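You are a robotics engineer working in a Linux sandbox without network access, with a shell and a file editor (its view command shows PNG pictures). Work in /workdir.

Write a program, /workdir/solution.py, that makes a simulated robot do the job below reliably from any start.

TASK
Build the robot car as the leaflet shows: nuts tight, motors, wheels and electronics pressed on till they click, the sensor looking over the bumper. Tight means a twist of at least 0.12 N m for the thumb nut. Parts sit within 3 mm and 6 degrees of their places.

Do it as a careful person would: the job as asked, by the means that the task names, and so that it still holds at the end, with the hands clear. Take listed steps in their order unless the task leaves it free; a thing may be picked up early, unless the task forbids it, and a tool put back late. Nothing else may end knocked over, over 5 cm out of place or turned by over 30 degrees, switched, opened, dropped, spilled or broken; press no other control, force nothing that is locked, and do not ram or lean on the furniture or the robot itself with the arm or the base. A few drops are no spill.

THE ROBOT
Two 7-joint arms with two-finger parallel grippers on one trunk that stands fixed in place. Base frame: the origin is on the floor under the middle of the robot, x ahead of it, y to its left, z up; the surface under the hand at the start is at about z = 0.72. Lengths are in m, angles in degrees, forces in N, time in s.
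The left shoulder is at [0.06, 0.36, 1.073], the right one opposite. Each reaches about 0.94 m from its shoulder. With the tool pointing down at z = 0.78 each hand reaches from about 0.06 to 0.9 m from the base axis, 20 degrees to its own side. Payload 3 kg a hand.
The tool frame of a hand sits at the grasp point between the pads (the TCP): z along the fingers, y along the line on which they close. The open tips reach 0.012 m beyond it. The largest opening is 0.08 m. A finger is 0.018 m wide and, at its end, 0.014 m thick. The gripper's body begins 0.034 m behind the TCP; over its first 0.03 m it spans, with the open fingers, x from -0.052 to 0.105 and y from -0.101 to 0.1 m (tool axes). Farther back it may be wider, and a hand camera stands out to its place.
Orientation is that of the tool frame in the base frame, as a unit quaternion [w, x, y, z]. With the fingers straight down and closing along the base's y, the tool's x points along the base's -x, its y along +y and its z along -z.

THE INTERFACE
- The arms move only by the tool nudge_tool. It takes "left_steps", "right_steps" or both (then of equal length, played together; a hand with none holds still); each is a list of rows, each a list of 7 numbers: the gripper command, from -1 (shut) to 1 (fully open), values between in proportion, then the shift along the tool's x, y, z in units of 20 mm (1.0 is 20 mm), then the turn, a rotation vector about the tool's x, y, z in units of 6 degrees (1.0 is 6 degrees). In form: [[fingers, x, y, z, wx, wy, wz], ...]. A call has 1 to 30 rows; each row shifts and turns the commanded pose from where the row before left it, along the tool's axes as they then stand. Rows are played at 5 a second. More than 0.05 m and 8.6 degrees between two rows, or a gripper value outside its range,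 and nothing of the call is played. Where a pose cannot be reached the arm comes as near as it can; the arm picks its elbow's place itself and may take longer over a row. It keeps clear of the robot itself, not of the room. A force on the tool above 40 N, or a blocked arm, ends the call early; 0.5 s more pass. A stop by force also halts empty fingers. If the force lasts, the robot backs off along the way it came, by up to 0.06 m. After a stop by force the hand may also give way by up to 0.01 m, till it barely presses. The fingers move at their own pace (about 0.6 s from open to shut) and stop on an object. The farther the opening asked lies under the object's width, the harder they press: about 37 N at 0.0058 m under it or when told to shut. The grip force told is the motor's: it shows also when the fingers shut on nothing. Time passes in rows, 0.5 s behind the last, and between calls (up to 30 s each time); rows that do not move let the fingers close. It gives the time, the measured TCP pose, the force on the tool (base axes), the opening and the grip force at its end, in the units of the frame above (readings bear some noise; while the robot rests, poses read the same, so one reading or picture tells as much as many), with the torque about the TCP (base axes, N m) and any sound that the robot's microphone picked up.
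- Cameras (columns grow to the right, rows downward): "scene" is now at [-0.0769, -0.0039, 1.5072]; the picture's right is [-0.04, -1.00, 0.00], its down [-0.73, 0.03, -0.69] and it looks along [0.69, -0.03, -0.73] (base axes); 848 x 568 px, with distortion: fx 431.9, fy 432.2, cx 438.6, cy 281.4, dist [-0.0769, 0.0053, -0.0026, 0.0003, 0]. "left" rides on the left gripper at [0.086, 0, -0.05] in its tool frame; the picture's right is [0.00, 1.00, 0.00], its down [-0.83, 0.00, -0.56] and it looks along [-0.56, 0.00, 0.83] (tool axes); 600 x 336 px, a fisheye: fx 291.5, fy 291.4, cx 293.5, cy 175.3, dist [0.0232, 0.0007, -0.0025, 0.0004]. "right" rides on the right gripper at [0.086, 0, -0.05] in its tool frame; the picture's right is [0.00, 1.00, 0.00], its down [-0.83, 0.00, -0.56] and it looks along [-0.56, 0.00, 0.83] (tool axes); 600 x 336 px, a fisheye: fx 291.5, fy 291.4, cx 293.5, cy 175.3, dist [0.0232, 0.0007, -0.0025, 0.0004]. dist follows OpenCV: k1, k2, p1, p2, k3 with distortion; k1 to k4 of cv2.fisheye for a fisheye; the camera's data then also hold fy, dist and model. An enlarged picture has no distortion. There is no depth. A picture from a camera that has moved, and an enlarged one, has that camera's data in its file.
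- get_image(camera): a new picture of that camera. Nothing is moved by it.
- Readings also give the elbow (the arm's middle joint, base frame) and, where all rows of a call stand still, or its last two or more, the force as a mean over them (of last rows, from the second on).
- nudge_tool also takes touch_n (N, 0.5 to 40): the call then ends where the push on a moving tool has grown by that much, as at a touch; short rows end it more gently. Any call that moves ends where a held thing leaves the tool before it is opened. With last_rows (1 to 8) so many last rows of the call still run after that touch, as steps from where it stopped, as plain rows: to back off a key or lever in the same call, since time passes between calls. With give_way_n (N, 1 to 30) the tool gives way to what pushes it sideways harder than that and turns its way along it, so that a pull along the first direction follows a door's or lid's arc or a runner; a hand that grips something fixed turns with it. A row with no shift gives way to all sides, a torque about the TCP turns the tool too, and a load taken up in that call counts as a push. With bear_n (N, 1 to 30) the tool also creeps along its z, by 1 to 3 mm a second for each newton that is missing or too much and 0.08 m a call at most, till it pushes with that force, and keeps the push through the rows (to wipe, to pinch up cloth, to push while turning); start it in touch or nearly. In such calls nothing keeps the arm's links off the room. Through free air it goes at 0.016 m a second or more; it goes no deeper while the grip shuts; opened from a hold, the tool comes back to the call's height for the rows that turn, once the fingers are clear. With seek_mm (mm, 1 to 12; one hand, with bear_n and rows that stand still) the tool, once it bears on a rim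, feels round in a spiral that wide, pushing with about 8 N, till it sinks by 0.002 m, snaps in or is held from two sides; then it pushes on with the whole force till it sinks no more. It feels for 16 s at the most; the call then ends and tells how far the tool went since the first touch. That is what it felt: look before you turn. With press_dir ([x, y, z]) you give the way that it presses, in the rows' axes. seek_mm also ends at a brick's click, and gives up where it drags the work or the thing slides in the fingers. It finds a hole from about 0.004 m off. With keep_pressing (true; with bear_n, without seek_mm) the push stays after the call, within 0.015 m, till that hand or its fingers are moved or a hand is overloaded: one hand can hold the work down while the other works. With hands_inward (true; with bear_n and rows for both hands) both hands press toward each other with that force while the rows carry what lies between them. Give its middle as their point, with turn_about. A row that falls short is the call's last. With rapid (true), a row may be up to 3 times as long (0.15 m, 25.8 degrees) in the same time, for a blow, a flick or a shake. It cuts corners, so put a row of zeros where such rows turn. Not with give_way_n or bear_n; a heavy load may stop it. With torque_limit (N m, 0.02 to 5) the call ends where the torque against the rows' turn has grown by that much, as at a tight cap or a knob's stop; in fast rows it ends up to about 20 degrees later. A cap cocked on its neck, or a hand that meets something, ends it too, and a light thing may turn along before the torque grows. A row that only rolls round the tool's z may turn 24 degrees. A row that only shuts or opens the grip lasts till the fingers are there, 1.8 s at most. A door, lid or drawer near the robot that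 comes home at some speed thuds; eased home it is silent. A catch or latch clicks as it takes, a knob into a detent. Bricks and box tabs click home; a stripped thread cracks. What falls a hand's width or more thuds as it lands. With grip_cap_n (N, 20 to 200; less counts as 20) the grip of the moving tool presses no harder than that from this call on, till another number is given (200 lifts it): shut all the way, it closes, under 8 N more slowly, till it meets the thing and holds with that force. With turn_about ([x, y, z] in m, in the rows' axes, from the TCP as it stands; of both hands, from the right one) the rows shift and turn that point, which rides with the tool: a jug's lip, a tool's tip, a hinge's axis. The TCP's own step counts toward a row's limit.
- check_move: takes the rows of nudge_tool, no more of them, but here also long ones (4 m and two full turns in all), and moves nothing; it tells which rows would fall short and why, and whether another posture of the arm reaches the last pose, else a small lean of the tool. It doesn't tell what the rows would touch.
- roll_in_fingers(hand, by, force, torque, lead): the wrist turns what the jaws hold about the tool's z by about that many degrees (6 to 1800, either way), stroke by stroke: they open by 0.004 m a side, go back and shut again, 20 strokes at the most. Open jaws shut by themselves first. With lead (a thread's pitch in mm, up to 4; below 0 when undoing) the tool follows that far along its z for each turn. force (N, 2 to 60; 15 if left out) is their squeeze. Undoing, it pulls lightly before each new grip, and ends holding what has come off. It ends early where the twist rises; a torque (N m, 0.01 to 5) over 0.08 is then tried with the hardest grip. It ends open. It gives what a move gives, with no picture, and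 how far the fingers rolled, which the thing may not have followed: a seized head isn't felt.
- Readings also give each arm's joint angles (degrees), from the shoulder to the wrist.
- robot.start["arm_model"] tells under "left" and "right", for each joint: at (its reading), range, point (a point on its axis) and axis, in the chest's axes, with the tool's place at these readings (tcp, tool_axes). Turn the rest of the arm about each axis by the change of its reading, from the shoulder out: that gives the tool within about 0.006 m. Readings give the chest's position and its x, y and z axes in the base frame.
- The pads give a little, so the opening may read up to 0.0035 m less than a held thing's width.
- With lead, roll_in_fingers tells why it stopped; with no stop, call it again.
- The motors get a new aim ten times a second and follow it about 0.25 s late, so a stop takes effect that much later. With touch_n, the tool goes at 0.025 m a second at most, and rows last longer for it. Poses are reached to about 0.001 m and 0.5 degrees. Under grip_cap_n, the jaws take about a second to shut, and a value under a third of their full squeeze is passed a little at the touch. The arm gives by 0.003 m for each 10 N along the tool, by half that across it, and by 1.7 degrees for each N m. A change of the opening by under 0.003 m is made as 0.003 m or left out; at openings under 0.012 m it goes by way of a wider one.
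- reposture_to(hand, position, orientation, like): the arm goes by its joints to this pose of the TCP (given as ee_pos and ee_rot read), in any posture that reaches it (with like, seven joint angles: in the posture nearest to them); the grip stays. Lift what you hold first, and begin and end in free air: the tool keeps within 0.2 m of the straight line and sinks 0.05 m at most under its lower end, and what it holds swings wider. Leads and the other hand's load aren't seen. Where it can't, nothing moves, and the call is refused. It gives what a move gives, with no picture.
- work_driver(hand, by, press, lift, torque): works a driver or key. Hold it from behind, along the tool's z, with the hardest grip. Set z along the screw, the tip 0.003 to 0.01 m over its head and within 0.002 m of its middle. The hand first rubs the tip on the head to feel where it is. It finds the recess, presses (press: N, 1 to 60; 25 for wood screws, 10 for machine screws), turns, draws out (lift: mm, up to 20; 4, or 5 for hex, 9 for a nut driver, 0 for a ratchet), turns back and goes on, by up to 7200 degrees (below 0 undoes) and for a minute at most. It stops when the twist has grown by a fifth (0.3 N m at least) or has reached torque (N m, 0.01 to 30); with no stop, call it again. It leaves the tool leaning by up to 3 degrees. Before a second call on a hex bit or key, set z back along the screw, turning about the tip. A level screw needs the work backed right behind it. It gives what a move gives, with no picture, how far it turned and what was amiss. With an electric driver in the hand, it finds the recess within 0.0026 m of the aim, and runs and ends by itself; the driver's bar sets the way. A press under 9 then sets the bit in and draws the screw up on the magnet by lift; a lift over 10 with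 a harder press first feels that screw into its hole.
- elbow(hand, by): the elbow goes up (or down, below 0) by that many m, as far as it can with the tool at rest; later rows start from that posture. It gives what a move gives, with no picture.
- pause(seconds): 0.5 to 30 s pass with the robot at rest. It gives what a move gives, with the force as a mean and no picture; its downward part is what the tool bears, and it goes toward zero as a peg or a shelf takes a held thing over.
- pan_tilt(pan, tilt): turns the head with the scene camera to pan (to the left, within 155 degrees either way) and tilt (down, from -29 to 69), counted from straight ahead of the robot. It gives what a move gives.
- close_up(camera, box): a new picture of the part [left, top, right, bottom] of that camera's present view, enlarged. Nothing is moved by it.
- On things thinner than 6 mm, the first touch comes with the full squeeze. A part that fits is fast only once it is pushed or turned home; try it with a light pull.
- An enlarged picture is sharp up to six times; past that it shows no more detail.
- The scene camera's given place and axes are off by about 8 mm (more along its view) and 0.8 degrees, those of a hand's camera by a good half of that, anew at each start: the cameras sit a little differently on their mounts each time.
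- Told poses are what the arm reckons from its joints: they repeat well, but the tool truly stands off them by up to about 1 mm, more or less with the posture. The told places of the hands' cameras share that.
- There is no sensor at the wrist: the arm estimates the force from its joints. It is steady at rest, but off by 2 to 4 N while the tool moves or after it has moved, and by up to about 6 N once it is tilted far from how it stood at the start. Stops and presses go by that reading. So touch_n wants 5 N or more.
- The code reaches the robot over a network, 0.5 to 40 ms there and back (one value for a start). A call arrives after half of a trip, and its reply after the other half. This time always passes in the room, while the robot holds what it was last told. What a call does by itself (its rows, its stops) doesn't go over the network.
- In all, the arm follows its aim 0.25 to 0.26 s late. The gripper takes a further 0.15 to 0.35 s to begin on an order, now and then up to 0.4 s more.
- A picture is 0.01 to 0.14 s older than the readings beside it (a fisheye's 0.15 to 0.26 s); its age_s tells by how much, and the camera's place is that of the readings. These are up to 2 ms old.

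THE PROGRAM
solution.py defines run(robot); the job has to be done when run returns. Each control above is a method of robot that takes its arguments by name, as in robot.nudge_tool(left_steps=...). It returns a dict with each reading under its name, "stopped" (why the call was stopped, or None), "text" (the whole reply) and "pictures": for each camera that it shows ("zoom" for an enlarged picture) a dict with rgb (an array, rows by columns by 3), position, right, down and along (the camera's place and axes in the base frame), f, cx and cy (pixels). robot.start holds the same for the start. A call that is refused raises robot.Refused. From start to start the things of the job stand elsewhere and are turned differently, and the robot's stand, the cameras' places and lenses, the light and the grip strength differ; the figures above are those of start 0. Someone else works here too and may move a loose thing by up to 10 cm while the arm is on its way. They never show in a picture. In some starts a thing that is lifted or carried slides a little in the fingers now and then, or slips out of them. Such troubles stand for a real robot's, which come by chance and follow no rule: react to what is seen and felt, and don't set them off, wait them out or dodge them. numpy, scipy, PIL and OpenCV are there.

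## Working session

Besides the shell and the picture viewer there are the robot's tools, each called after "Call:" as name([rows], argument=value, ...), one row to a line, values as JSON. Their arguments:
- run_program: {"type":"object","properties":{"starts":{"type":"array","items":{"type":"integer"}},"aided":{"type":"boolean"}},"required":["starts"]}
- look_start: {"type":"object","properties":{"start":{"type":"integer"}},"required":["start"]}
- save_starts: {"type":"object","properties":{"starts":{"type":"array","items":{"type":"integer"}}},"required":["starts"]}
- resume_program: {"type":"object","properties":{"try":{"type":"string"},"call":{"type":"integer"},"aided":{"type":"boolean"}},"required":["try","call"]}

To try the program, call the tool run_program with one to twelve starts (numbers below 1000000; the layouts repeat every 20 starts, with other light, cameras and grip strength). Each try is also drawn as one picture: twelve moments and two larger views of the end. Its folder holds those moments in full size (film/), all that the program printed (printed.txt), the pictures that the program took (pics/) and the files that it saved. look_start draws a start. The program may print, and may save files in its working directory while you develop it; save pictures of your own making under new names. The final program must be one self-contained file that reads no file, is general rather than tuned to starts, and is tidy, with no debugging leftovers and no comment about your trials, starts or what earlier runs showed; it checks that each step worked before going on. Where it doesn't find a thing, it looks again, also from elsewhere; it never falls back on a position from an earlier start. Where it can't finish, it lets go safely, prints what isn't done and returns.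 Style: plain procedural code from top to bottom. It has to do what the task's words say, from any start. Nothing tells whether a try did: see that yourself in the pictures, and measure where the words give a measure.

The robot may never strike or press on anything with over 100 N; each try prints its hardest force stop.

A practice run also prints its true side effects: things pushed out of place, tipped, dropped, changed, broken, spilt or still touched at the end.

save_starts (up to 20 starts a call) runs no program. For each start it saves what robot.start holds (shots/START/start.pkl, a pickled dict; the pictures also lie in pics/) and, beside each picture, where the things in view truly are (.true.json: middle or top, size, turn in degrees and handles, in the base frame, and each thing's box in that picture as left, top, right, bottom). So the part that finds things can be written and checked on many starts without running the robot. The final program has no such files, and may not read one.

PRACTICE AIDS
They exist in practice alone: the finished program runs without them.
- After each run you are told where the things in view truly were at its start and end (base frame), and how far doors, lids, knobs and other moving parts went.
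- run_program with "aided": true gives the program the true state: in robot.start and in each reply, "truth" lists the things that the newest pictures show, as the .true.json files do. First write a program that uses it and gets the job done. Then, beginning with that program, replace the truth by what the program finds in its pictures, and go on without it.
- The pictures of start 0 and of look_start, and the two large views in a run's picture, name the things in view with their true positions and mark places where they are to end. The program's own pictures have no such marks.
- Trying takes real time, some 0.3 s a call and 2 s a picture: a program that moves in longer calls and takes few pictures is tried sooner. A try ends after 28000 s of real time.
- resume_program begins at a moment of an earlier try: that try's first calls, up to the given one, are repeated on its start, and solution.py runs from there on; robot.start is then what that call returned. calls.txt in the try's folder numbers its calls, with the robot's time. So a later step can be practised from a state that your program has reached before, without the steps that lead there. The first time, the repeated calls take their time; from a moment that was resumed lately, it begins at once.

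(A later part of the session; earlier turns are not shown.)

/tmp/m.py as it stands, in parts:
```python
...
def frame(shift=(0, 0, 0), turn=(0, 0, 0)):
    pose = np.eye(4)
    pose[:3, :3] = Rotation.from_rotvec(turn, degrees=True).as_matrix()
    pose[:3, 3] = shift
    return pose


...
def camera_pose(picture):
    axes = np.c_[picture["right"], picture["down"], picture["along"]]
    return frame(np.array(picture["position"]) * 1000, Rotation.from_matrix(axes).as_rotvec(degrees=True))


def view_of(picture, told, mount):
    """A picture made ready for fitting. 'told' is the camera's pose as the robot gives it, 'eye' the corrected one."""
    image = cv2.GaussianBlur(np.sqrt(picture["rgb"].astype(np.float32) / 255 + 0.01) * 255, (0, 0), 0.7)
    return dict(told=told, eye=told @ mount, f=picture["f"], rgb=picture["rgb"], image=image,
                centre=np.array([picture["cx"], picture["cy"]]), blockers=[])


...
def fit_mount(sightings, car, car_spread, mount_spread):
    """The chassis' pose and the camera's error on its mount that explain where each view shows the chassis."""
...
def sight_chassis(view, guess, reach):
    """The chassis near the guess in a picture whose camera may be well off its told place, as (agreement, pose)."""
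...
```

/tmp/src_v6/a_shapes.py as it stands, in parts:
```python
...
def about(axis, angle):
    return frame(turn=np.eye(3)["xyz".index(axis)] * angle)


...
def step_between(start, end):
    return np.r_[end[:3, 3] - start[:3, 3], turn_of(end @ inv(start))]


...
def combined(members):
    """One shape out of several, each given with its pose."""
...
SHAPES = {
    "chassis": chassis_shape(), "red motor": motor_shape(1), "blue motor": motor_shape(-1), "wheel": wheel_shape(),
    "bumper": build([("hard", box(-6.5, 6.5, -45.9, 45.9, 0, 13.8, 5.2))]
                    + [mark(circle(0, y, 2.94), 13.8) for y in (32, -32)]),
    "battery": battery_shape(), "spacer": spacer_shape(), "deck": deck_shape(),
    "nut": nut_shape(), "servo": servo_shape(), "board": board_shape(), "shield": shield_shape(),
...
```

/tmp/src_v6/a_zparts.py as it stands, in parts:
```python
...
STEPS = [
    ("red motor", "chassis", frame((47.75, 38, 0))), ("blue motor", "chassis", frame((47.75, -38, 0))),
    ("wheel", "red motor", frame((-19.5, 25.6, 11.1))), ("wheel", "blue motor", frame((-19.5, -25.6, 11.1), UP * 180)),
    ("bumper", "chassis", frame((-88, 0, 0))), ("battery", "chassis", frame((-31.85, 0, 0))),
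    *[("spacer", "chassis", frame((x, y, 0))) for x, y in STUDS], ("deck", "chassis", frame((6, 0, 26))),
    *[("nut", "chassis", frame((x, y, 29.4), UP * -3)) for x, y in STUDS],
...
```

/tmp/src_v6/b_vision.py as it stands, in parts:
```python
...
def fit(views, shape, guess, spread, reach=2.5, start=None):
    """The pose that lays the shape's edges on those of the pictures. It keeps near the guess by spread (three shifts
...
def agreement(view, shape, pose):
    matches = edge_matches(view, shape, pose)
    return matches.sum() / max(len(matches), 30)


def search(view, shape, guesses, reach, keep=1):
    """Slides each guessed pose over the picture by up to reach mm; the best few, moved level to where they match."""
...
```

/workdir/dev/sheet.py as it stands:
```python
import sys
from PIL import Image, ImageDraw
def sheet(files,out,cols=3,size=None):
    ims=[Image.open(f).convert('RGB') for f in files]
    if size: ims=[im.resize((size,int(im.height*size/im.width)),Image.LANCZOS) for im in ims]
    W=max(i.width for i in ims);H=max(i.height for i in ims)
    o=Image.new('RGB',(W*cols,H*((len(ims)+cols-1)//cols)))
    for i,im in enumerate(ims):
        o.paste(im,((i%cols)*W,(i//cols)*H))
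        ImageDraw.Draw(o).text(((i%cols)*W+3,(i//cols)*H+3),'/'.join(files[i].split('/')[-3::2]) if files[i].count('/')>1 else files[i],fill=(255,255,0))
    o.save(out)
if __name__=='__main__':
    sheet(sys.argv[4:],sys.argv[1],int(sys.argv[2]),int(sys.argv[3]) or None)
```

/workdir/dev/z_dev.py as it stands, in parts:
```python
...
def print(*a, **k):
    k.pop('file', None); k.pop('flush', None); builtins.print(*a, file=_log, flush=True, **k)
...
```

Call:
run_program(starts=[1027,1029,1030,1023,1024,1033])

```text
start 1027: the program ran to its end; ended at 1879 s after 802 calls; force stops 0; side effects: none; picture: runs/045_start1027/film.png
truly, at the start (base frame, m): battery pack middle [0.672, 0.295, 0.749], turned -90.0 degrees; bumper bar middle [0.527, 0.265, 0.747], turned -90.0 degrees; upper deck middle [0.595, -0.228, 0.749], turned -90.0 degrees; deck spacer middle [0.672, 0.215, 0.753], turned -90.0 degrees; deck spacer middle [0.642, 0.17, 0.753], turned -90.0 degrees; deck spacer middle [0.612, 0.215, 0.753], turned -90.0 degrees; deck spacer middle [0.582, 0.17, 0.753], turned -90.0 degrees; red banded motor middle [0.762, 0.225, 0.751], turned -90.0 degrees; car wheel middle [0.761, 0.308, 0.773], turned 180.0 degrees; blue banded motor middle [0.762, -0.145, 0.751], turned -90.0 degrees; car wheel middle [0.761, -0.228, 0.773], turned 0.0 degrees; thumb nut middle [0.535, 0.118, 0.745], turned -90.0 degrees; thumb nut middle [0.535, 0.066, 0.745], turned -90.0 degrees; thumb nut middle [0.535, 0.014, 0.745], turned -90.0 degrees; thumb nut middle [0.535, -0.038, 0.745], turned -90.0 degrees; control board middle [0.652, -0.13, 0.752], turned -90.0 degrees
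truly, at the end (base frame, m): battery pack middle [0.65, 0.04, 0.777], turned -90.0 degrees; bumper bar middle [0.594, 0.039, 0.775], turned -90.0 degrees; upper deck middle [0.688, 0.04, 0.803], turned -90.0 degrees; deck spacer middle [0.76, 0.022, 0.781], turned -120.0 degrees; deck spacer middle [0.76, 0.06, 0.781], turned -104.0 degrees; deck spacer middle [0.616, 0.021, 0.781], turned -44.0 degrees; deck spacer middle [0.616, 0.059, 0.781], turned -44.0 degrees; red banded motor middle [0.729, 0.078, 0.779], turned -90.0 degrees; car wheel middle [0.709, 0.104, 0.779], turned -180.0 degrees; blue banded motor middle [0.73, 0.002, 0.779], turned -89.0 degrees; car wheel middle [0.71, -0.024, 0.779], turned 1.0 degrees; thumb nut middle [0.616, 0.058, 0.803], turned -66.0 degrees; thumb nut middle [0.76, 0.059, 0.803], turned -55.0 degrees; thumb nut middle [0.76, 0.021, 0.803], turned -3.0 degrees; thumb nut middle [0.616, 0.02, 0.803], turned 170.0 degrees; control board middle [0.714, 0.041, 0.812], turned -90.0 degrees
nut: the nut is not where it was

start 1029: the program ran to its end; ended at 1942 s after 570 calls; force stops 0; side effects: none; picture: runs/045_start1029/film.png
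truly, at the start (base frame, m): battery pack middle [0.722, 0.145, 0.749], turned -90.0 degrees; bumper bar middle [0.577, 0.115, 0.747], turned -90.0 degrees; upper deck middle [0.645, -0.378, 0.749], turned -90.0 degrees; deck spacer middle [0.722, 0.065, 0.753], turned -90.0 degrees; deck spacer middle [0.692, 0.02, 0.753], turned -90.0 degrees; deck spacer middle [0.662, 0.065, 0.753], turned -90.0 degrees; deck spacer middle [0.632, 0.02, 0.753], turned -90.0 degrees; red banded motor middle [0.812, 0.075, 0.751], turned -90.0 degrees; car wheel middle [0.811, 0.158, 0.773], turned 180.0 degrees; blue banded motor middle [0.812, -0.295, 0.751], turned -90.0 degrees; car wheel middle [0.811, -0.378, 0.773], turned 0.0 degrees; thumb nut middle [0.585, -0.032, 0.745], turned -90.0 degrees; thumb nut middle [0.585, -0.084, 0.745], turned -90.0 degrees; thumb nut middle [0.585, -0.136, 0.745], turned -90.0 degrees; thumb nut middle [0.585, -0.188, 0.745], turned -90.0 degrees; control board middle [0.702, -0.28, 0.752], turned -90.0 degrees
truly, at the end (base frame, m): battery pack middle [0.699, -0.121, 0.78], turned -92.0 degrees; bumper bar middle [0.643, -0.119, 0.778], turned -92.0 degrees; upper deck middle [0.645, -0.378, 0.749], turned -90.0 degrees; deck spacer middle [0.809, -0.142, 0.782], turned -80.0 degrees; deck spacer middle [0.812, -0.131, 0.783], turned 53.0 degrees; deck spacer middle [0.662, 0.065, 0.753], turned -90.0 degrees; deck spacer middle [0.632, 0.02, 0.753], turned -90.0 degrees; red banded motor middle [0.78, -0.084, 0.786], turned -91.0 degrees; car wheel middle [0.761, -0.058, 0.789], turned -105.0 degrees; blue banded motor middle [0.778, -0.16, 0.778], turned -91.0 degrees; car wheel middle [0.757, -0.186, 0.775], turned 104.0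 degrees; thumb nut middle [0.585, -0.032, 0.745], turned -90.0 degrees; thumb nut middle [0.585, -0.084, 0.745], turned -90.0 degrees; thumb nut middle [0.585, -0.136, 0.745], turned -90.0 degrees; thumb nut middle [0.585, -0.188, 0.745], turned -90.0 degrees; control board middle [0.702, -0.28, 0.752], turned -90.0 degrees
blue motor: the blue motor is not where it was
spacer: the spacer looks to be 3.4 mm and 1.0 degrees off its seat
spacer: the chassis is not where it was
spacer: the chassis is not where it was
spacer: the chassis is not where it was
spacer: the chassis is not where it was
spacer: the spacer looks to be 4.7 mm and 0.3 degrees off its seat
spacer: the spacer is not where it was
spacer: the chassis is not where it was
Stopped: the spacer could not be mounted. Not done: spacer, spacer, spacer, deck, nut, nut, nut, nut, servo, board, shield, sensor.

start 1030: the program ran to its end; ended at 1922 s after 820 calls; force stops 0; side effects: none; picture: runs/045_start1030/film.png
truly, at the start (base frame, m): battery pack middle [0.572, 0.095, 0.749], turned -90.0 degrees; bumper bar middle [0.427, 0.065, 0.747], turned -90.0 degrees; upper deck middle [0.495, -0.428, 0.749], turned -90.0 degrees; deck spacer middle [0.572, 0.015, 0.753], turned -90.0 degrees; deck spacer middle [0.542, -0.03, 0.753], turned -90.0 degrees; deck spacer middle [0.512, 0.015, 0.753], turned -90.0 degrees; deck spacer middle [0.482, -0.03, 0.753], turned -90.0 degrees; red banded motor middle [0.662, 0.025, 0.751], turned -90.0 degrees; car wheel middle [0.661, 0.108, 0.773], turned 180.0 degrees; blue banded motor middle [0.662, -0.345, 0.751], turned -90.0 degrees; car wheel middle [0.661, -0.428, 0.773], turned 0.0 degrees; thumb nut middle [0.435, -0.082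, 0.745], turned -90.0 degrees; thumb nut middle [0.435, -0.134, 0.745], turned -90.0 degrees; thumb nut middle [0.435, -0.186, 0.745], turned -90.0 degrees; thumb nut middle [0.435, -0.238, 0.745], turned -90.0 degrees; control board middle [0.552, -0.33, 0.752], turned -90.0 degrees
truly, at the end (base frame, m): battery pack middle [0.551, -0.16, 0.777], turned -91.0 degrees; bumper bar middle [0.494, -0.16, 0.775], turned -90.0 degrees; upper deck middle [0.588, -0.16, 0.803], turned -90.0 degrees; deck spacer middle [0.66, -0.179, 0.781], turned -108.0 degrees; deck spacer middle [0.66, -0.141, 0.781], turned -77.0 degrees; deck spacer middle [0.516, -0.178, 0.781], turned -164.0 degrees; deck spacer middle [0.516, -0.14, 0.781], turned 176.0 degrees; red banded motor middle [0.63, -0.122, 0.779], turned -90.0 degrees; car wheel middle [0.61, -0.096, 0.779], turned 180.0 degrees; blue banded motor middle [0.629, -0.198, 0.779], turned -90.0 degrees; car wheel middle [0.61, -0.224, 0.779], turned 178.0 degrees; thumb nut middle [0.516, -0.141, 0.803], turned 143.0 degrees; thumb nut middle [0.66, -0.141, 0.803], turned -107.0 degrees; thumb nut middle [0.66, -0.179, 0.803], turned -179.0 degrees; thumb nut middle [0.516, -0.179, 0.803], turned 164.0 degrees; control board middle [0.614, -0.16, 0.812], turned -90.0 degrees
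nut: the nut slipped out of the fingers
nut: the nut slipped out of the fingers

start 1023: the program ran to its end; ended at 1786 s after 764 calls; force stops 0; side effects: none; picture: runs/045_start1023/film.png
truly, at the start (base frame, m): battery pack middle [0.622, 0.145, 0.749], turned -90.0 degrees; bumper bar middle [0.477, 0.115, 0.747], turned -90.0 degrees; upper deck middle [0.545, -0.378, 0.749], turned -90.0 degrees; deck spacer middle [0.622, 0.065, 0.753], turned -90.0 degrees; deck spacer middle [0.592, 0.02, 0.753], turned -90.0 degrees; deck spacer middle [0.562, 0.065, 0.753], turned -90.0 degrees; deck spacer middle [0.532, 0.02, 0.753], turned -90.0 degrees; red banded motor middle [0.712, 0.075, 0.751], turned -90.0 degrees; car wheel middle [0.711, 0.158, 0.773], turned 180.0 degrees; blue banded motor middle [0.712, -0.295, 0.751], turned -90.0 degrees; car wheel middle [0.711, -0.378, 0.773], turned 0.0 degrees; thumb nut middle [0.485, -0.032, 0.745], turned -90.0 degrees; thumb nut middle [0.485, -0.084, 0.745], turned -90.0 degrees; thumb nut middle [0.485, -0.136, 0.745], turned -90.0 degrees; thumb nut middle [0.485, -0.188, 0.745], turned -90.0 degrees; control board middle [0.602, -0.28, 0.752], turned -90.0 degrees
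truly, at the end (base frame, m): battery pack middle [0.599, -0.11, 0.777], turned -90.0 degrees; bumper bar middle [0.544, -0.11, 0.775], turned -89.0 degrees; upper deck middle [0.638, -0.109, 0.803], turned -90.0 degrees; deck spacer middle [0.71, -0.128, 0.781], turned -106.0 degrees; deck spacer middle [0.71, -0.09, 0.781], turned -75.0 degrees; deck spacer middle [0.565, -0.129, 0.781], turned 172.0 degrees; deck spacer middle [0.565, -0.091, 0.781], turned -165.0 degrees; red banded motor middle [0.679, -0.072, 0.779], turned -90.0 degrees; car wheel middle [0.66, -0.045, 0.779], turned 179.0 degrees; blue banded motor middle [0.68, -0.148, 0.779], turned -90.0 degrees; car wheel middle [0.66, -0.174, 0.779], turned 1.0 degrees; thumb nut middle [0.566, -0.091, 0.803], turned 167.0 degrees; thumb nut middle [0.71, -0.09, 0.803], turned 122.0 degrees; thumb nut middle [0.71, -0.128, 0.803], turned -175.0 degrees; thumb nut middle [0.566, -0.129, 0.803], turned -177.0 degrees; control board middle [0.664, -0.109, 0.812], turned -90.0 degrees

start 1024: the program ran to its end; ended at 1859 s after 783 calls; force stops 0; side effects: none; picture: runs/045_start1024/film.png
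truly, at the start (base frame, m): battery pack middle [0.522, 0.195, 0.749], turned -90.0 degrees; bumper bar middle [0.377, 0.165, 0.747], turned -90.0 degrees; upper deck middle [0.445, -0.328, 0.749], turned -90.0 degrees; deck spacer middle [0.522, 0.115, 0.753], turned -90.0 degrees; deck spacer middle [0.492, 0.07, 0.753], turned -90.0 degrees; deck spacer middle [0.462, 0.115, 0.753], turned -90.0 degrees; deck spacer middle [0.432, 0.07, 0.753], turned -90.0 degrees; red banded motor middle [0.612, 0.125, 0.751], turned -90.0 degrees; car wheel middle [0.611, 0.208, 0.773], turned -180.0 degrees; blue banded motor middle [0.612, -0.245, 0.751], turned -90.0 degrees; car wheel middle [0.611, -0.328, 0.773], turned 0.0 degrees; thumb nut middle [0.385, 0.018, 0.745], turned -90.0 degrees; thumb nut middle [0.385, -0.034, 0.745], turned -90.0 degrees; thumb nut middle [0.385, -0.086, 0.745], turned -90.0 degrees; thumb nut middle [0.385, -0.138, 0.745], turned -90.0 degrees; control board middle [0.502, -0.23, 0.752], turned -90.0 degrees
truly, at the end (base frame, m): battery pack middle [0.501, -0.061, 0.777], turned -89.0 degrees; bumper bar middle [0.444, -0.061, 0.775], turned -89.0 degrees; upper deck middle [0.538, -0.06, 0.803], turned -90.0 degrees; deck spacer middle [0.61, -0.079, 0.781], turned -105.0 degrees; deck spacer middle [0.61, -0.041, 0.781], turned -90.0 degrees; deck spacer middle [0.466, -0.079, 0.781], turned -179.0 degrees; deck spacer middle [0.466, -0.041, 0.781], turned -14.0 degrees; red banded motor middle [0.579, -0.021, 0.779], turned -89.0 degrees; car wheel middle [0.559, 0.005, 0.779], turned 3.0 degrees; blue banded motor middle [0.58, -0.098, 0.779], turned -90.0 degrees; car wheel middle [0.56, -0.124, 0.779], turned 1.0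 degrees; thumb nut middle [0.466, -0.042, 0.803], turned 152.0 degrees; thumb nut middle [0.61, -0.04, 0.803], turned 119.0 degrees; thumb nut middle [0.61, -0.078, 0.803], turned 178.0 degrees; thumb nut middle [0.466, -0.08, 0.803], turned 162.0 degrees; control board middle [0.564, -0.06, 0.812], turned -90.0 degrees
shield: the shield is not where it was

start 1033: the program ran to its end; ended at 1828 s after 776 calls; force stops 0; side effects: none; picture: runs/045_start1033/film.png
truly, at the start (base frame, m): battery pack middle [0.672, 0.245, 0.749], turned -90.0 degrees; bumper bar middle [0.527, 0.215, 0.747], turned -90.0 degrees; upper deck middle [0.595, -0.278, 0.749], turned -90.0 degrees; deck spacer middle [0.672, 0.165, 0.753], turned -90.0 degrees; deck spacer middle [0.642, 0.12, 0.753], turned -90.0 degrees; deck spacer middle [0.612, 0.165, 0.753], turned -90.0 degrees; deck spacer middle [0.582, 0.12, 0.753], turned -90.0 degrees; red banded motor middle [0.762, 0.175, 0.751], turned -90.0 degrees; car wheel middle [0.761, 0.258, 0.773], turned 180.0 degrees; blue banded motor middle [0.762, -0.195, 0.751], turned -90.0 degrees; car wheel middle [0.761, -0.278, 0.773], turned 0.0 degrees; thumb nut middle [0.535, 0.068, 0.745], turned -90.0 degrees; thumb nut middle [0.535, 0.016, 0.745], turned -90.0 degrees; thumb nut middle [0.535, -0.036, 0.745], turned -90.0 degrees; thumb nut middle [0.535, -0.088, 0.745], turned -90.0 degrees; control board middle [0.652, -0.18, 0.752], turned -90.0 degrees
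truly, at the end (base frame, m): battery pack middle [0.65, -0.011, 0.777], turned -90.0 degrees; bumper bar middle [0.594, -0.01, 0.775], turned -90.0 degrees; upper deck middle [0.687, -0.01, 0.803], turned -90.0 degrees; deck spacer middle [0.76, -0.029, 0.781], turned -135.0 degrees; deck spacer middle [0.759, 0.008, 0.781], turned -107.0 degrees; deck spacer middle [0.615, -0.029, 0.781], turned -46.0 degrees; deck spacer middle [0.616, 0.009, 0.781], turned -31.0 degrees; red banded motor middle [0.73, 0.029, 0.78], turned -89.0 degrees; car wheel middle [0.71, 0.055, 0.778], turned 44.0 degrees; blue banded motor middle [0.729, -0.048, 0.779], turned -90.0 degrees; car wheel middle [0.71, -0.075, 0.779], turned 1.0 degrees; thumb nut middle [0.616, 0.009, 0.803], turned -51.0 degrees; thumb nut middle [0.76, 0.009, 0.803], turned -69.0 degrees; thumb nut middle [0.76, -0.029, 0.803], turned 176.0 degrees; thumb nut middle [0.616, -0.029, 0.803], turned 165.0 degrees; control board middle [0.714, -0.01, 0.812], turned -90.0 degrees
wheel: the wheel looks to be 3.6 mm and 1.6 degrees off its seat
```

```bash
cd /workdir; ls runs/045_start1029/film; ls runs/045_start1029/pics/*.png | wc -l; ls runs/045_start1029/pics/*.png | sed 's/.*\///' | tr '\n' ' ' | cut -c1-3000
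```

```text
00_0s.png
01_40s.png
02_95s.png
03_175s.png
04_287s.png
05_403s.png
06_632s.png
07_899s.png
08_1152s.png
09_1360s.png
10_1739s.png
11_1942s.png
236
000_left.png 000_right.png 000_scene.png 004_scene.png 005_zoom.png 008_zoom.png 010_zoom.png 013_zoom.png 015_zoom.png 018_zoom.png 020_zoom.png 023_zoom.png 027_zoom.png 030_zoom.png 032_zoom.png 035_zoom.png 038_zoom.png 040_zoom.png 043_zoom.png 052_zoom.png 053_zoom.png 054_zoom.png 057_zoom.png 059_zoom.png 065_zoom.png 069_zoom.png 078_zoom.png 080_zoom.png 083_zoom.png 085_zoom.png 088_zoom.png 092_zoom.png 105_zoom.png 108_zoom.png 110_zoom.png 112_zoom.png 115_zoom.png 117_zoom.png 120_zoom.png 121_zoom.png 122_zoom.png 125_zoom.png 127_zoom.png 129_zoom.png 132_zoom.png 134_zoom.png 136_zoom.png 138_zoom.png 142_zoom.png 144_zoom.png 154_zoom.png 156_zoom.png 161_zoom.png 163_zoom.png 165_zoom.png 167_zoom.png 172_zoom.png 175_zoom.png 187_zoom.png 189_zoom.png 192_zoom.png 194_zoom.png 196_zoom.png 199_zoom.png 204_zoom.png 206_zoom.png 218_zoom.png 220_zoom.png 222_zoom.png 224_zoom.png 227_zoom.png 229_zoom.png 232_zoom.png 234_zoom.png 242_zoom.png 244_zoom.png 247_zoom.png 249_zoom.png 251_zoom.png 253_zoom.png 259_zoom.png 262_zoom.png 271_zoom.png 273_zoom.png 276_zoom.png 278_zoom.png 280_zoom.png 282_zoom.png 285_zoom.png 288_zoom.png 296_zoom.png 298_zoom.png 300_zoom.png 302_zoom.png 304_zoom.png 307_zoom.png 314_zoom.png 316_zoom.png 323_zoom.png 333_zoom.png 335_zoom.png 338_zoom.png 339_zoom.png 340_zoom.png 343_zoom.png 345_zoom.png 347_zoom.png 350_zoom.png 353_zoom.png 354_zoom.png 355_zoom.png 357_zoom.png 359_zoom.png 361_zoom.png 364_zoom.png 366_zoom.png 368_zoom.png 370_zoom.png 374_zoom.png 375_zoom.png 376_zoom.png 378_zoom.png 380_zoom.png 382_zoom.png 385_zoom.png 388_zoom.png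 389_zoom.png 390_zoom.png 392_zoom.png 394_zoom.png 396_zoom.png 399_zoom.png 401_zoom.png 403_zoom.png 405_zoom.png 408_zoom.png 409_zoom.png 410_zoom.png 413_zoom.png 415_zoom.png 417_zoom.png 419_zoom.png 421_zoom.png 423_zoom.png 426_zoom.png 428_zoom.png 430_zoom.png 433_zoom.png 435_zoom.png 437_zoom.png 440_zoom.png 442_zoom.png 444_zoom.png 446_zoom.png 448_zoom.png 450_zoom.png 453_zoom.png 455_zoom.png 457_zoom.png 459_zoom.png 463_zoom.png 466_zoom.png 473_zoom.png 475_zoom.png 478_zoom.png 479_zoom.png 480_zoom.png 482_zoom.png 485_zoom.png 487_zoom.png 489_zoom.png 491_zoom.png 493_zoom.png 496_zoom.png 498_zoom.png 500_zoom.png 502_zoom.png 504_zoom.png 506_zoom.png 508_zoom.png 511_zoom.png 513_zoom.png 515_zoom.png 517_zoom.png 519_zoom.png 521_zoom.png 523_zoom.png 525_zoom.png 528_zoom.png 530_zoom.png 532_zoom.png 534_zoom.png 536_zoom.png 538_zoom.png 540_zoom.png 542_zoom.png 544_zoom.png 547_zoom.png 549_zoom.png 551_zoom.png 553_zoom.png 555_zoom.png 557_zoom.png 559_zoom.png 561_zoom.png 564_zoom.png 565_zoom.png 566_zoom.png 569_zoom.png 571_zoom.png 573_zoom.png 575_zoom.png 577_zoom.png 579_zoom.png 581_zoom.png 583_zoom.png 585_zoom.png 588_zoom.png 590_zoom.png 592_zoom.png 594_zoom.png 596_zoom.png 598_zoom.png 600_zoom.png 602_zoom.png 604_zoom.png 606_zoom.png 609_zoom.png 611_zoom.png 613_zoom.png 615_zoo
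```

View /workdir/runs/045_start1029/film.png

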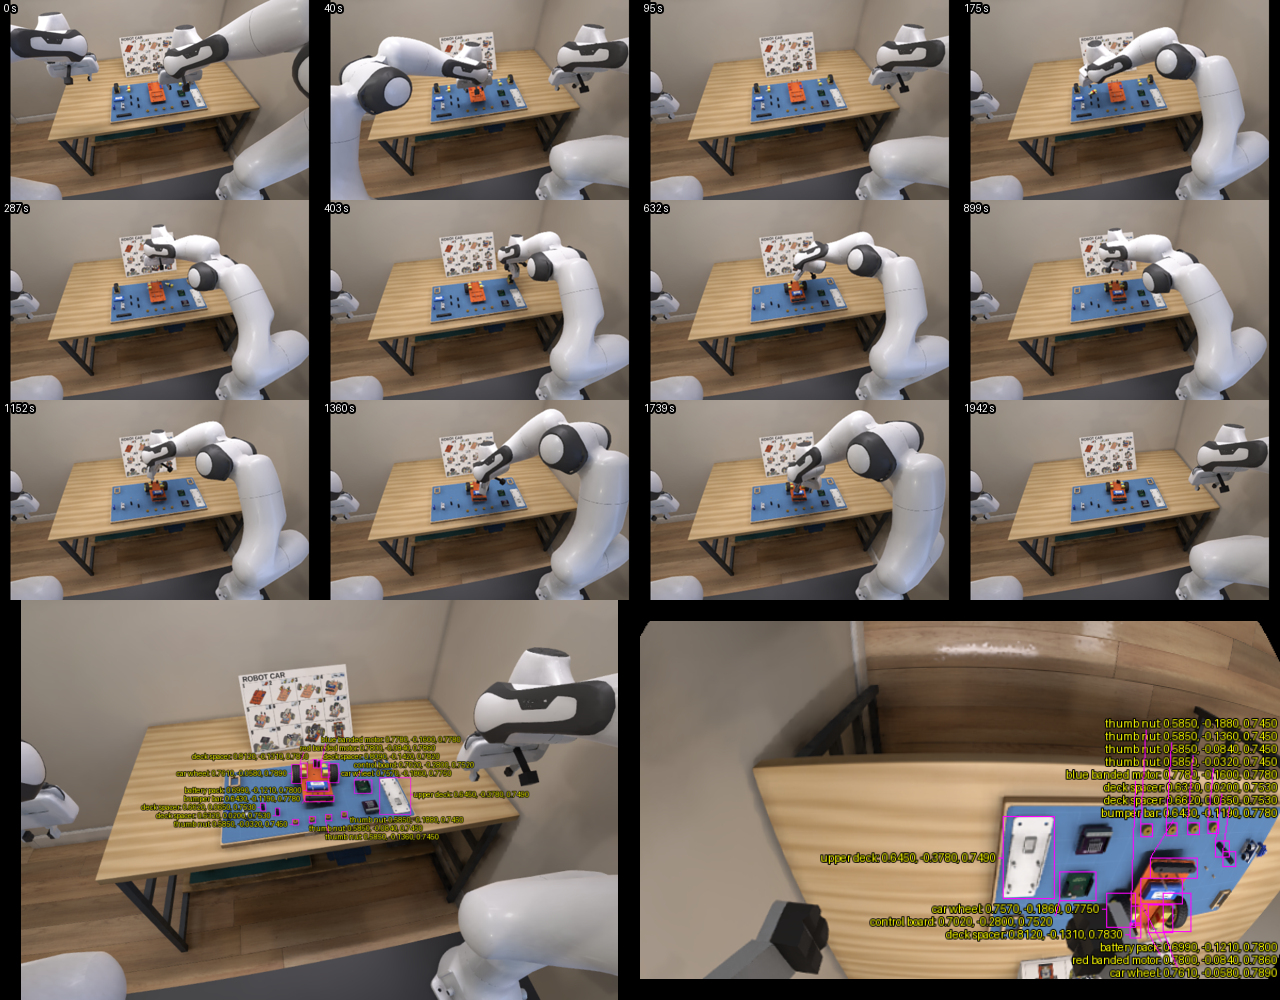

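```bash
cd /workdir/runs/045_start1029/pics; python ../../../dev/sheet.py /tmp/s.png 6 300 $(for n in 242 244 247 249 251 253 259 262 271 273 276 278 280 282 285 288 296 298 300 302 304 307 314 316 323 333 335 338 343 345; do echo ${n}_zoom.png; done); sed -n 230,300p ../calls.txt | awk '{printf "%s:%s:%s ", $1,$2,substr($4,1,3)}'
```

```text
230:522.9:nud 231:525.0:nud 232:527.0:nud 233:528.9:nud 234:530.8:nud 235:530.8:clo 236:533.3:nud 237:533.3:clo 238:539.4:nud 239:543.3:nud 240:543.3:clo 241:546.3:nud 242:546.3:clo 243:551.1:nud 244:551.1:clo 245:553.4:nud 246:553.4:clo 247:557.1:nud 248:558.6:nud 249:558.6:clo 250:566.0:nud 251:566.0:clo 252:568.4:nud 253:569.5:nud 254:574.9:nud 255:577.0:nud 256:578.5:nud 257:580.4:nud 258:582.3:nud 259:582.3:clo 260:584.4:nud 261:584.4:clo 262:588.2:nud 263:588.2:clo 264:590.9:nud 265:590.9:clo 266:595.1:nud 267:595.1:clo 268:597.2:nud 269:597.2:clo 270:600.6:nud 271:601.8:nud 272:602.9:nud 273:604.0:nud 274:605.1:nud 275:606.4:nud 276:606.4:clo 277:613.2:nud 278:613.2:clo 279:615.3:nud 280:617.8:nud 281:619.9:nud 282:628.4:nud 283:631.7:nud 284:631.7:clo 285:633.9:nud 286:635.0:nud 287:636.1:nud 288:637.2:nud 289:642.5:nud 290:644.6:nud 291:646.4:nud 292:648.3:nud 293:650.2:nud 294:650.2:clo 295:652.1:nud 296:652.1:clo 297:657.0:nud 298:658.1:rep 299:658.1:clo 300:659.9:clo 
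```

View /tmp/s.png

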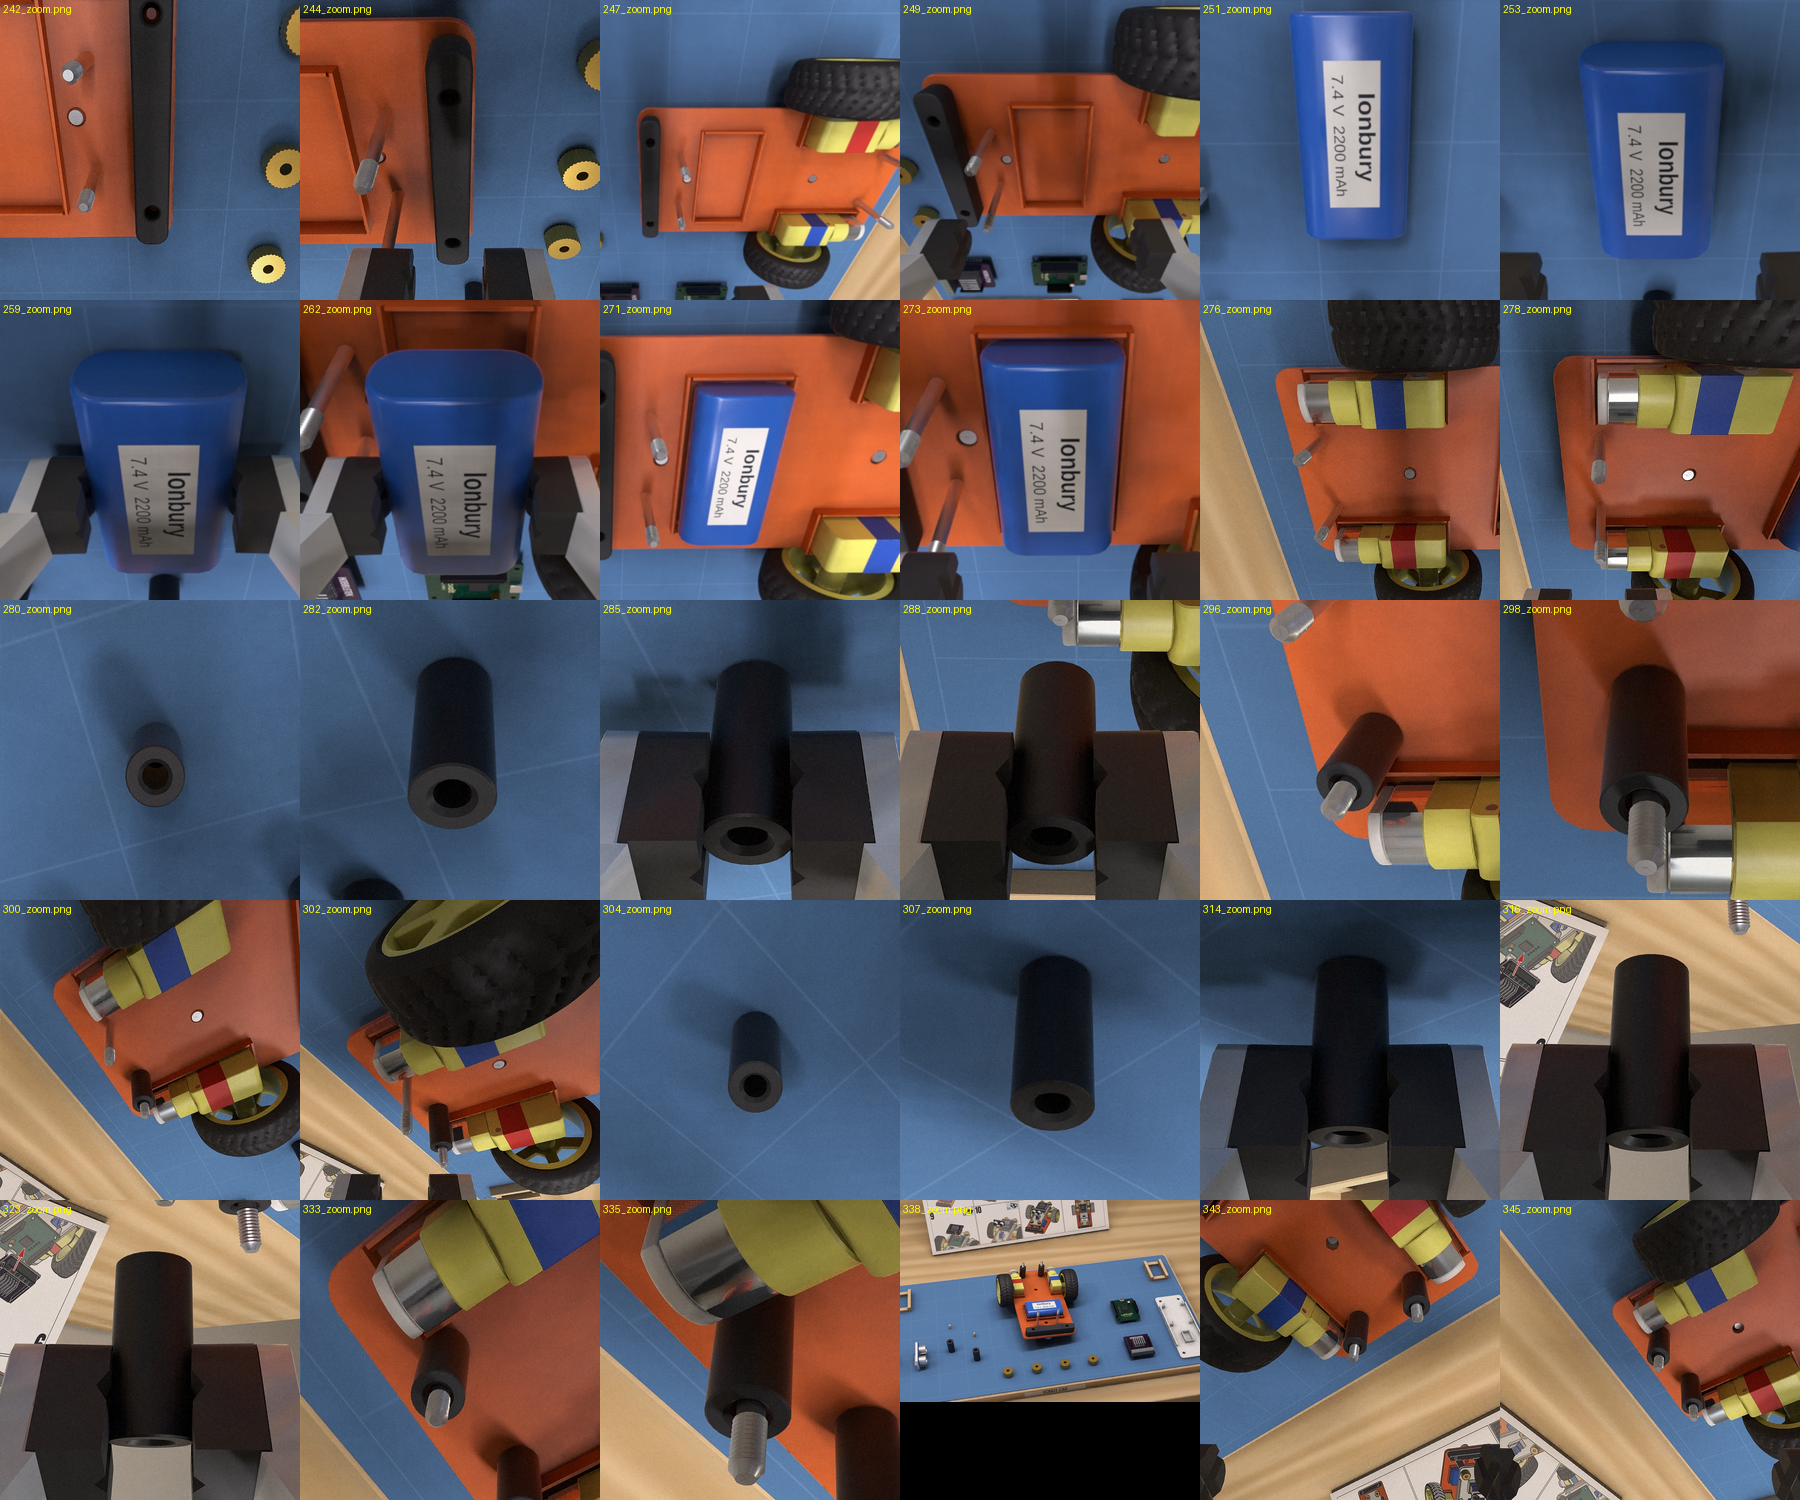

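```bash
cd /workdir; cat runs/045_start1029/pics/302_zoom.json | cut -c1-600; cat > /tmp/t5.py <<'E'
import json,glob,sys
from PIL import Image
exec(open('/tmp/m.py').read())
np.set_printoptions(precision=1,suppress=True,linewidth=200)
R='runs/045_start1029/pics/'
def load(n,mount=np.eye(4)):
    j=json.load(open(R+'%03d_zoom.json'%n)); j['rgb']=np.array(Image.open(R+'%03d_zoom.png'%n).convert('RGB'))
    return view_of(j,camera_pose(j),mount)
car=frame((731,-110,768.3))
M={}
for name,ns in (('a',(8,10,13,15,18,20,23)),('b',(27,30,32,35,38,40,43))):
    sg=[]
    for n in ns:
        v=load(n); m,p=sight_chassis(v,car,30); sg.append((v,p))
    c,M[name]=fit_mount(sg,car,(20,20,0.1,0.1,0.1,5),(8,8,8,.6,.6,.6)); print(name,c[:3,3],M[name][:3,3])
import pickle; pickle.dump(M,open('/tmp/M1029.pkl','wb'))
E
python /tmp/t5.py
```

```text
{"position": [0.7613, -0.2133, 0.8643], "right": [-0.8663, 0.4996, -0.0027], "down": [0.3265, 0.5702, 0.7539], "along": [0.3782, 0.6522, -0.657], "f": 493.4, "cx": 221.4, "cy": 378.5, "age_s": 0.244}
a [ 730.  -110.   768.3] [4.5 5.9 2.1]
b [ 731.5 -110.9  768.3] [2.3 1.1 8.3]
```

```bash
cd /workdir; cat > /tmp/t6.py <<'E'
exec(open('/tmp/t5.py').read().split("M={}")[0])
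import pickle; M=pickle.load(open('/tmp/M1029.pkl','rb'))
car=frame((731.5,-110.9,768.3))
mem=[(SHAPES['chassis'],np.eye(4))]
for k,h,s in STEPS[:2]: mem.append((SHAPES[k],s))
mem+= [(SHAPES['wheel'],STEPS[0][2]@STEPS[2][2]),(SHAPES['wheel'],STEPS[1][2]@STEPS[3][2]),(SHAPES['spacer'],STEPS[6][2])]
whole=combined(mem)
for n in (276,278,296,300,302,333,335,343,345,347,350,357,359,361,364,366,368,370,378,380,382,385,392,394,396):
    v=load(n,M['b'])
    best=max(((agreement(v,whole,p),p) for p in [fit([v],whole,q,(10,10,10,5,5,5),r) for q in search(v,whole,[car@about('x',a)@about('z',b) for a in (-4,0,4,7) for b in (-3,0,3)],18,4)+[car] for r in (2.5,)]),key=lambda f:f[0])
    print(n,'%.2f'%best[0],step_between(car,best[1]),'cam',(v['eye'][:3,3]-car[:3,3]))
E
python /tmp/t6.py; python dev/sheet.py /tmp/s.png 3 600 $(for n in 302 316 323 335 338 345; do echo runs/045_start1029/pics/${n}_zoom.png; done)
```

```text
276 0.51 [-0.7  0.2  0.8  0.1 -0.2 -0.2] cam [ 15.3 -63.4 170. ]
278 0.52 [ 0.1  0.1  1.  -0.1 -0.3 -0.3] cam [ 75.5 -61.8 111.1]
296 0.65 [-0.4 -0.1  1.3  0.1  0.2 -0.1] cam [ 15.3 -61.5 168.5]
300 0.57 [-0.3  0.1  0.7  0.2 -0.1 -0.3] cam [ 39.7 -80.8 155.9]
302 0.54 [-0.3  0.1  1.3  0.2  0.  -0.2] cam [ 31.3 -95.3  91.4]
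333 0.66 [ 1.5 -2.4  3.8  5.2 -0.2  2.8] cam [ 40.  -80.4 155.6]
335 0.17 [ 3.3 -8.3  3.2  1.3  0.8 -6.4] cam [ 34.1 -95.3  93.2]
343 0.48 [ 1.5 -3.3  2.   4.4 -0.8  2.6] cam [ 11.7  35.5 154.5]
345 0.55 [ 1.  -3.   4.8  6.1  0.1  3.2] cam [  37.4 -103.4  155.3]
347 0.47 [ 1.4 -2.7  3.6  5.7 -0.3  3.1] cam [153.1 -59.3 155. ]
350 0.53 [ 1.2 -2.9  4.   6.  -0.1  3.2] cam [ 50.7 -74.9 162.3]
357 0.47 [ 0.4 -2.6  4.8  5.1 -0.2  2.9] cam [-57.6  -7.5 153.4]
359 0.50 [ 1.4 -2.2  2.9  6.4 -0.3  3. ] cam [ -38.8 -145.2  155.2]
361 0.40 [ 0.3 -2.6  2.2  4.1  0.5  3.3] cam [ 93.1 -99.5 153.7]
364 0.47 [ 1.3 -3.4  2.2  4.3 -0.6  2.6] cam [ 10.6  38.3 154.5]
366 0.53 [ 1.1 -2.8  4.5  5.9 -0.   3.2] cam [ 36.3 -98.  155.2]
368 0.45 [ 1.1 -2.6  3.5  5.7 -0.3  3.1] cam [150.9 -53.3 155.7]
370 0.52 [ 1.2 -2.9  4.5  6.  -0.2  3.2] cam [ 51.1 -75.3 161.6]
378 0.46 [ 1.9 -3.4  2.   4.2 -0.5  2.6] cam [ 10.1  39.  153.8]
380 0.52 [ 1.2 -3.1  4.5  6.   0.   3.2] cam [ 36.3 -98.  154.5]
382 0.45 [ 1.  -2.6  3.4  5.6 -0.2  3.1] cam [150.3 -54.2 154.6]
385 0.55 [ 1.4 -2.9  4.2  6.1 -0.1  3.2] cam [ 51.5 -75.6 161.7]
392 0.39 [ 1.9 -4.   1.1  6.2 -1.8  3.8] cam [-59.5  -7.4 152.8]
394 0.54 [ 1.3 -2.9  3.8  6.   0.1  3.2] cam [ -37.9 -143.6  155.6]
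396 0.40 [ 0.2 -2.5  2.3  4.2  0.6  3.2] cam [ 92.6 -99.8 154.7]
```

View /tmp/s.png

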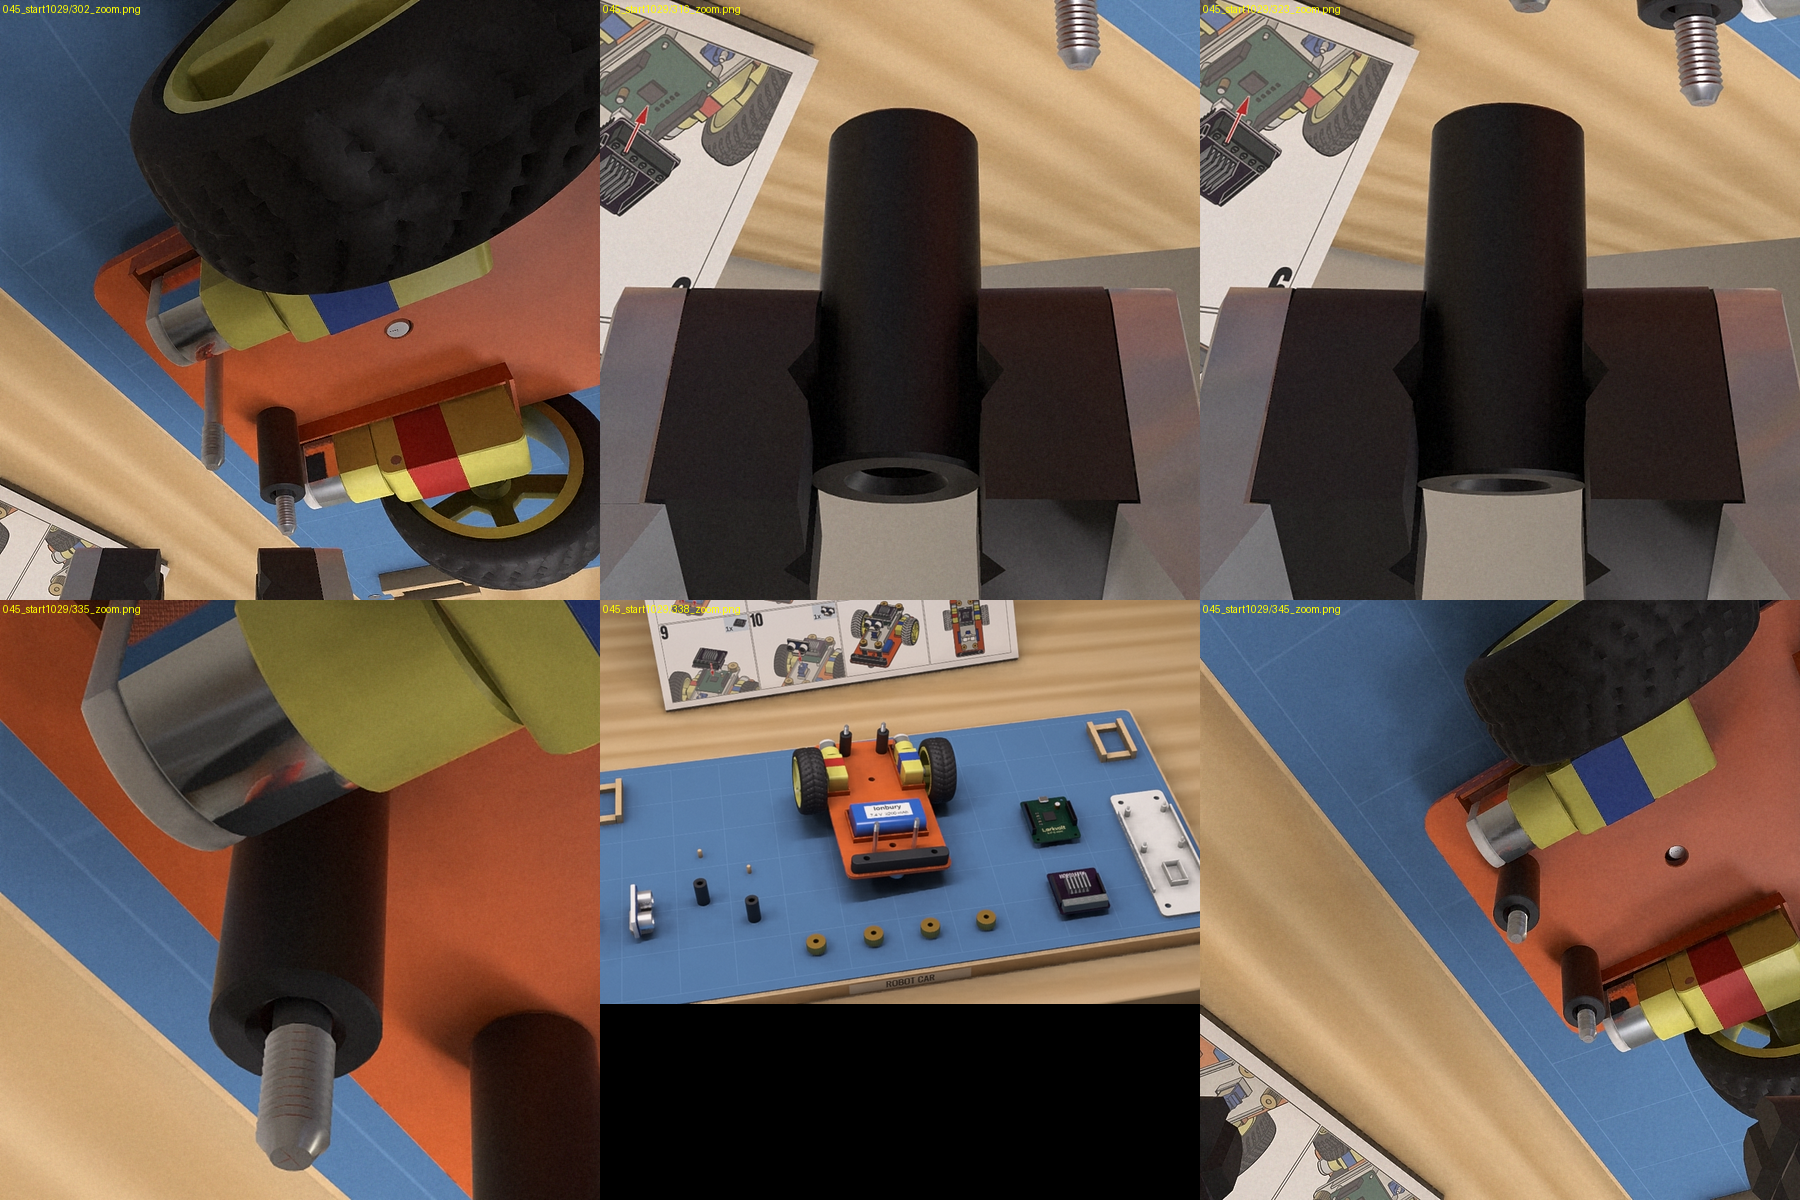

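```bash
cd /workdir; python - <<'E'
import re,glob,collections
n=collections.Counter(); rows=[]
for f in sorted(glob.glob('runs/0[2-4]*/log.txt')):
    if int(f[5:8])<24: continue
    step=None; took=''; prev=''
    for l in open(f):
        m=re.match(r'== state (\d+)',l)
        if m: step=int(m.group(1))
        if l.startswith('  took'): took=l.split(); n[step]+=1
        if 'seek_mm' in l:
            a=re.search(r'\} \[(.*?)\]',prev).group(1).split()[:3]; b=re.search(r'\} \[(.*?)\]',l).group(1).split()[:3]
            rows.append((step,f[5:-8],' '.join(took[1:3]),'tilt',took[took.index('tilt')+1],'str',took[-1],a,b))
        prev=l
print(sorted(n.items()))
for r in sorted(rows): print(*r)
E
```

```text
Traceback (most recent call last):
  File "<stdin>", line 12, in <module>
ValueError: 'tilt' is not in list
```

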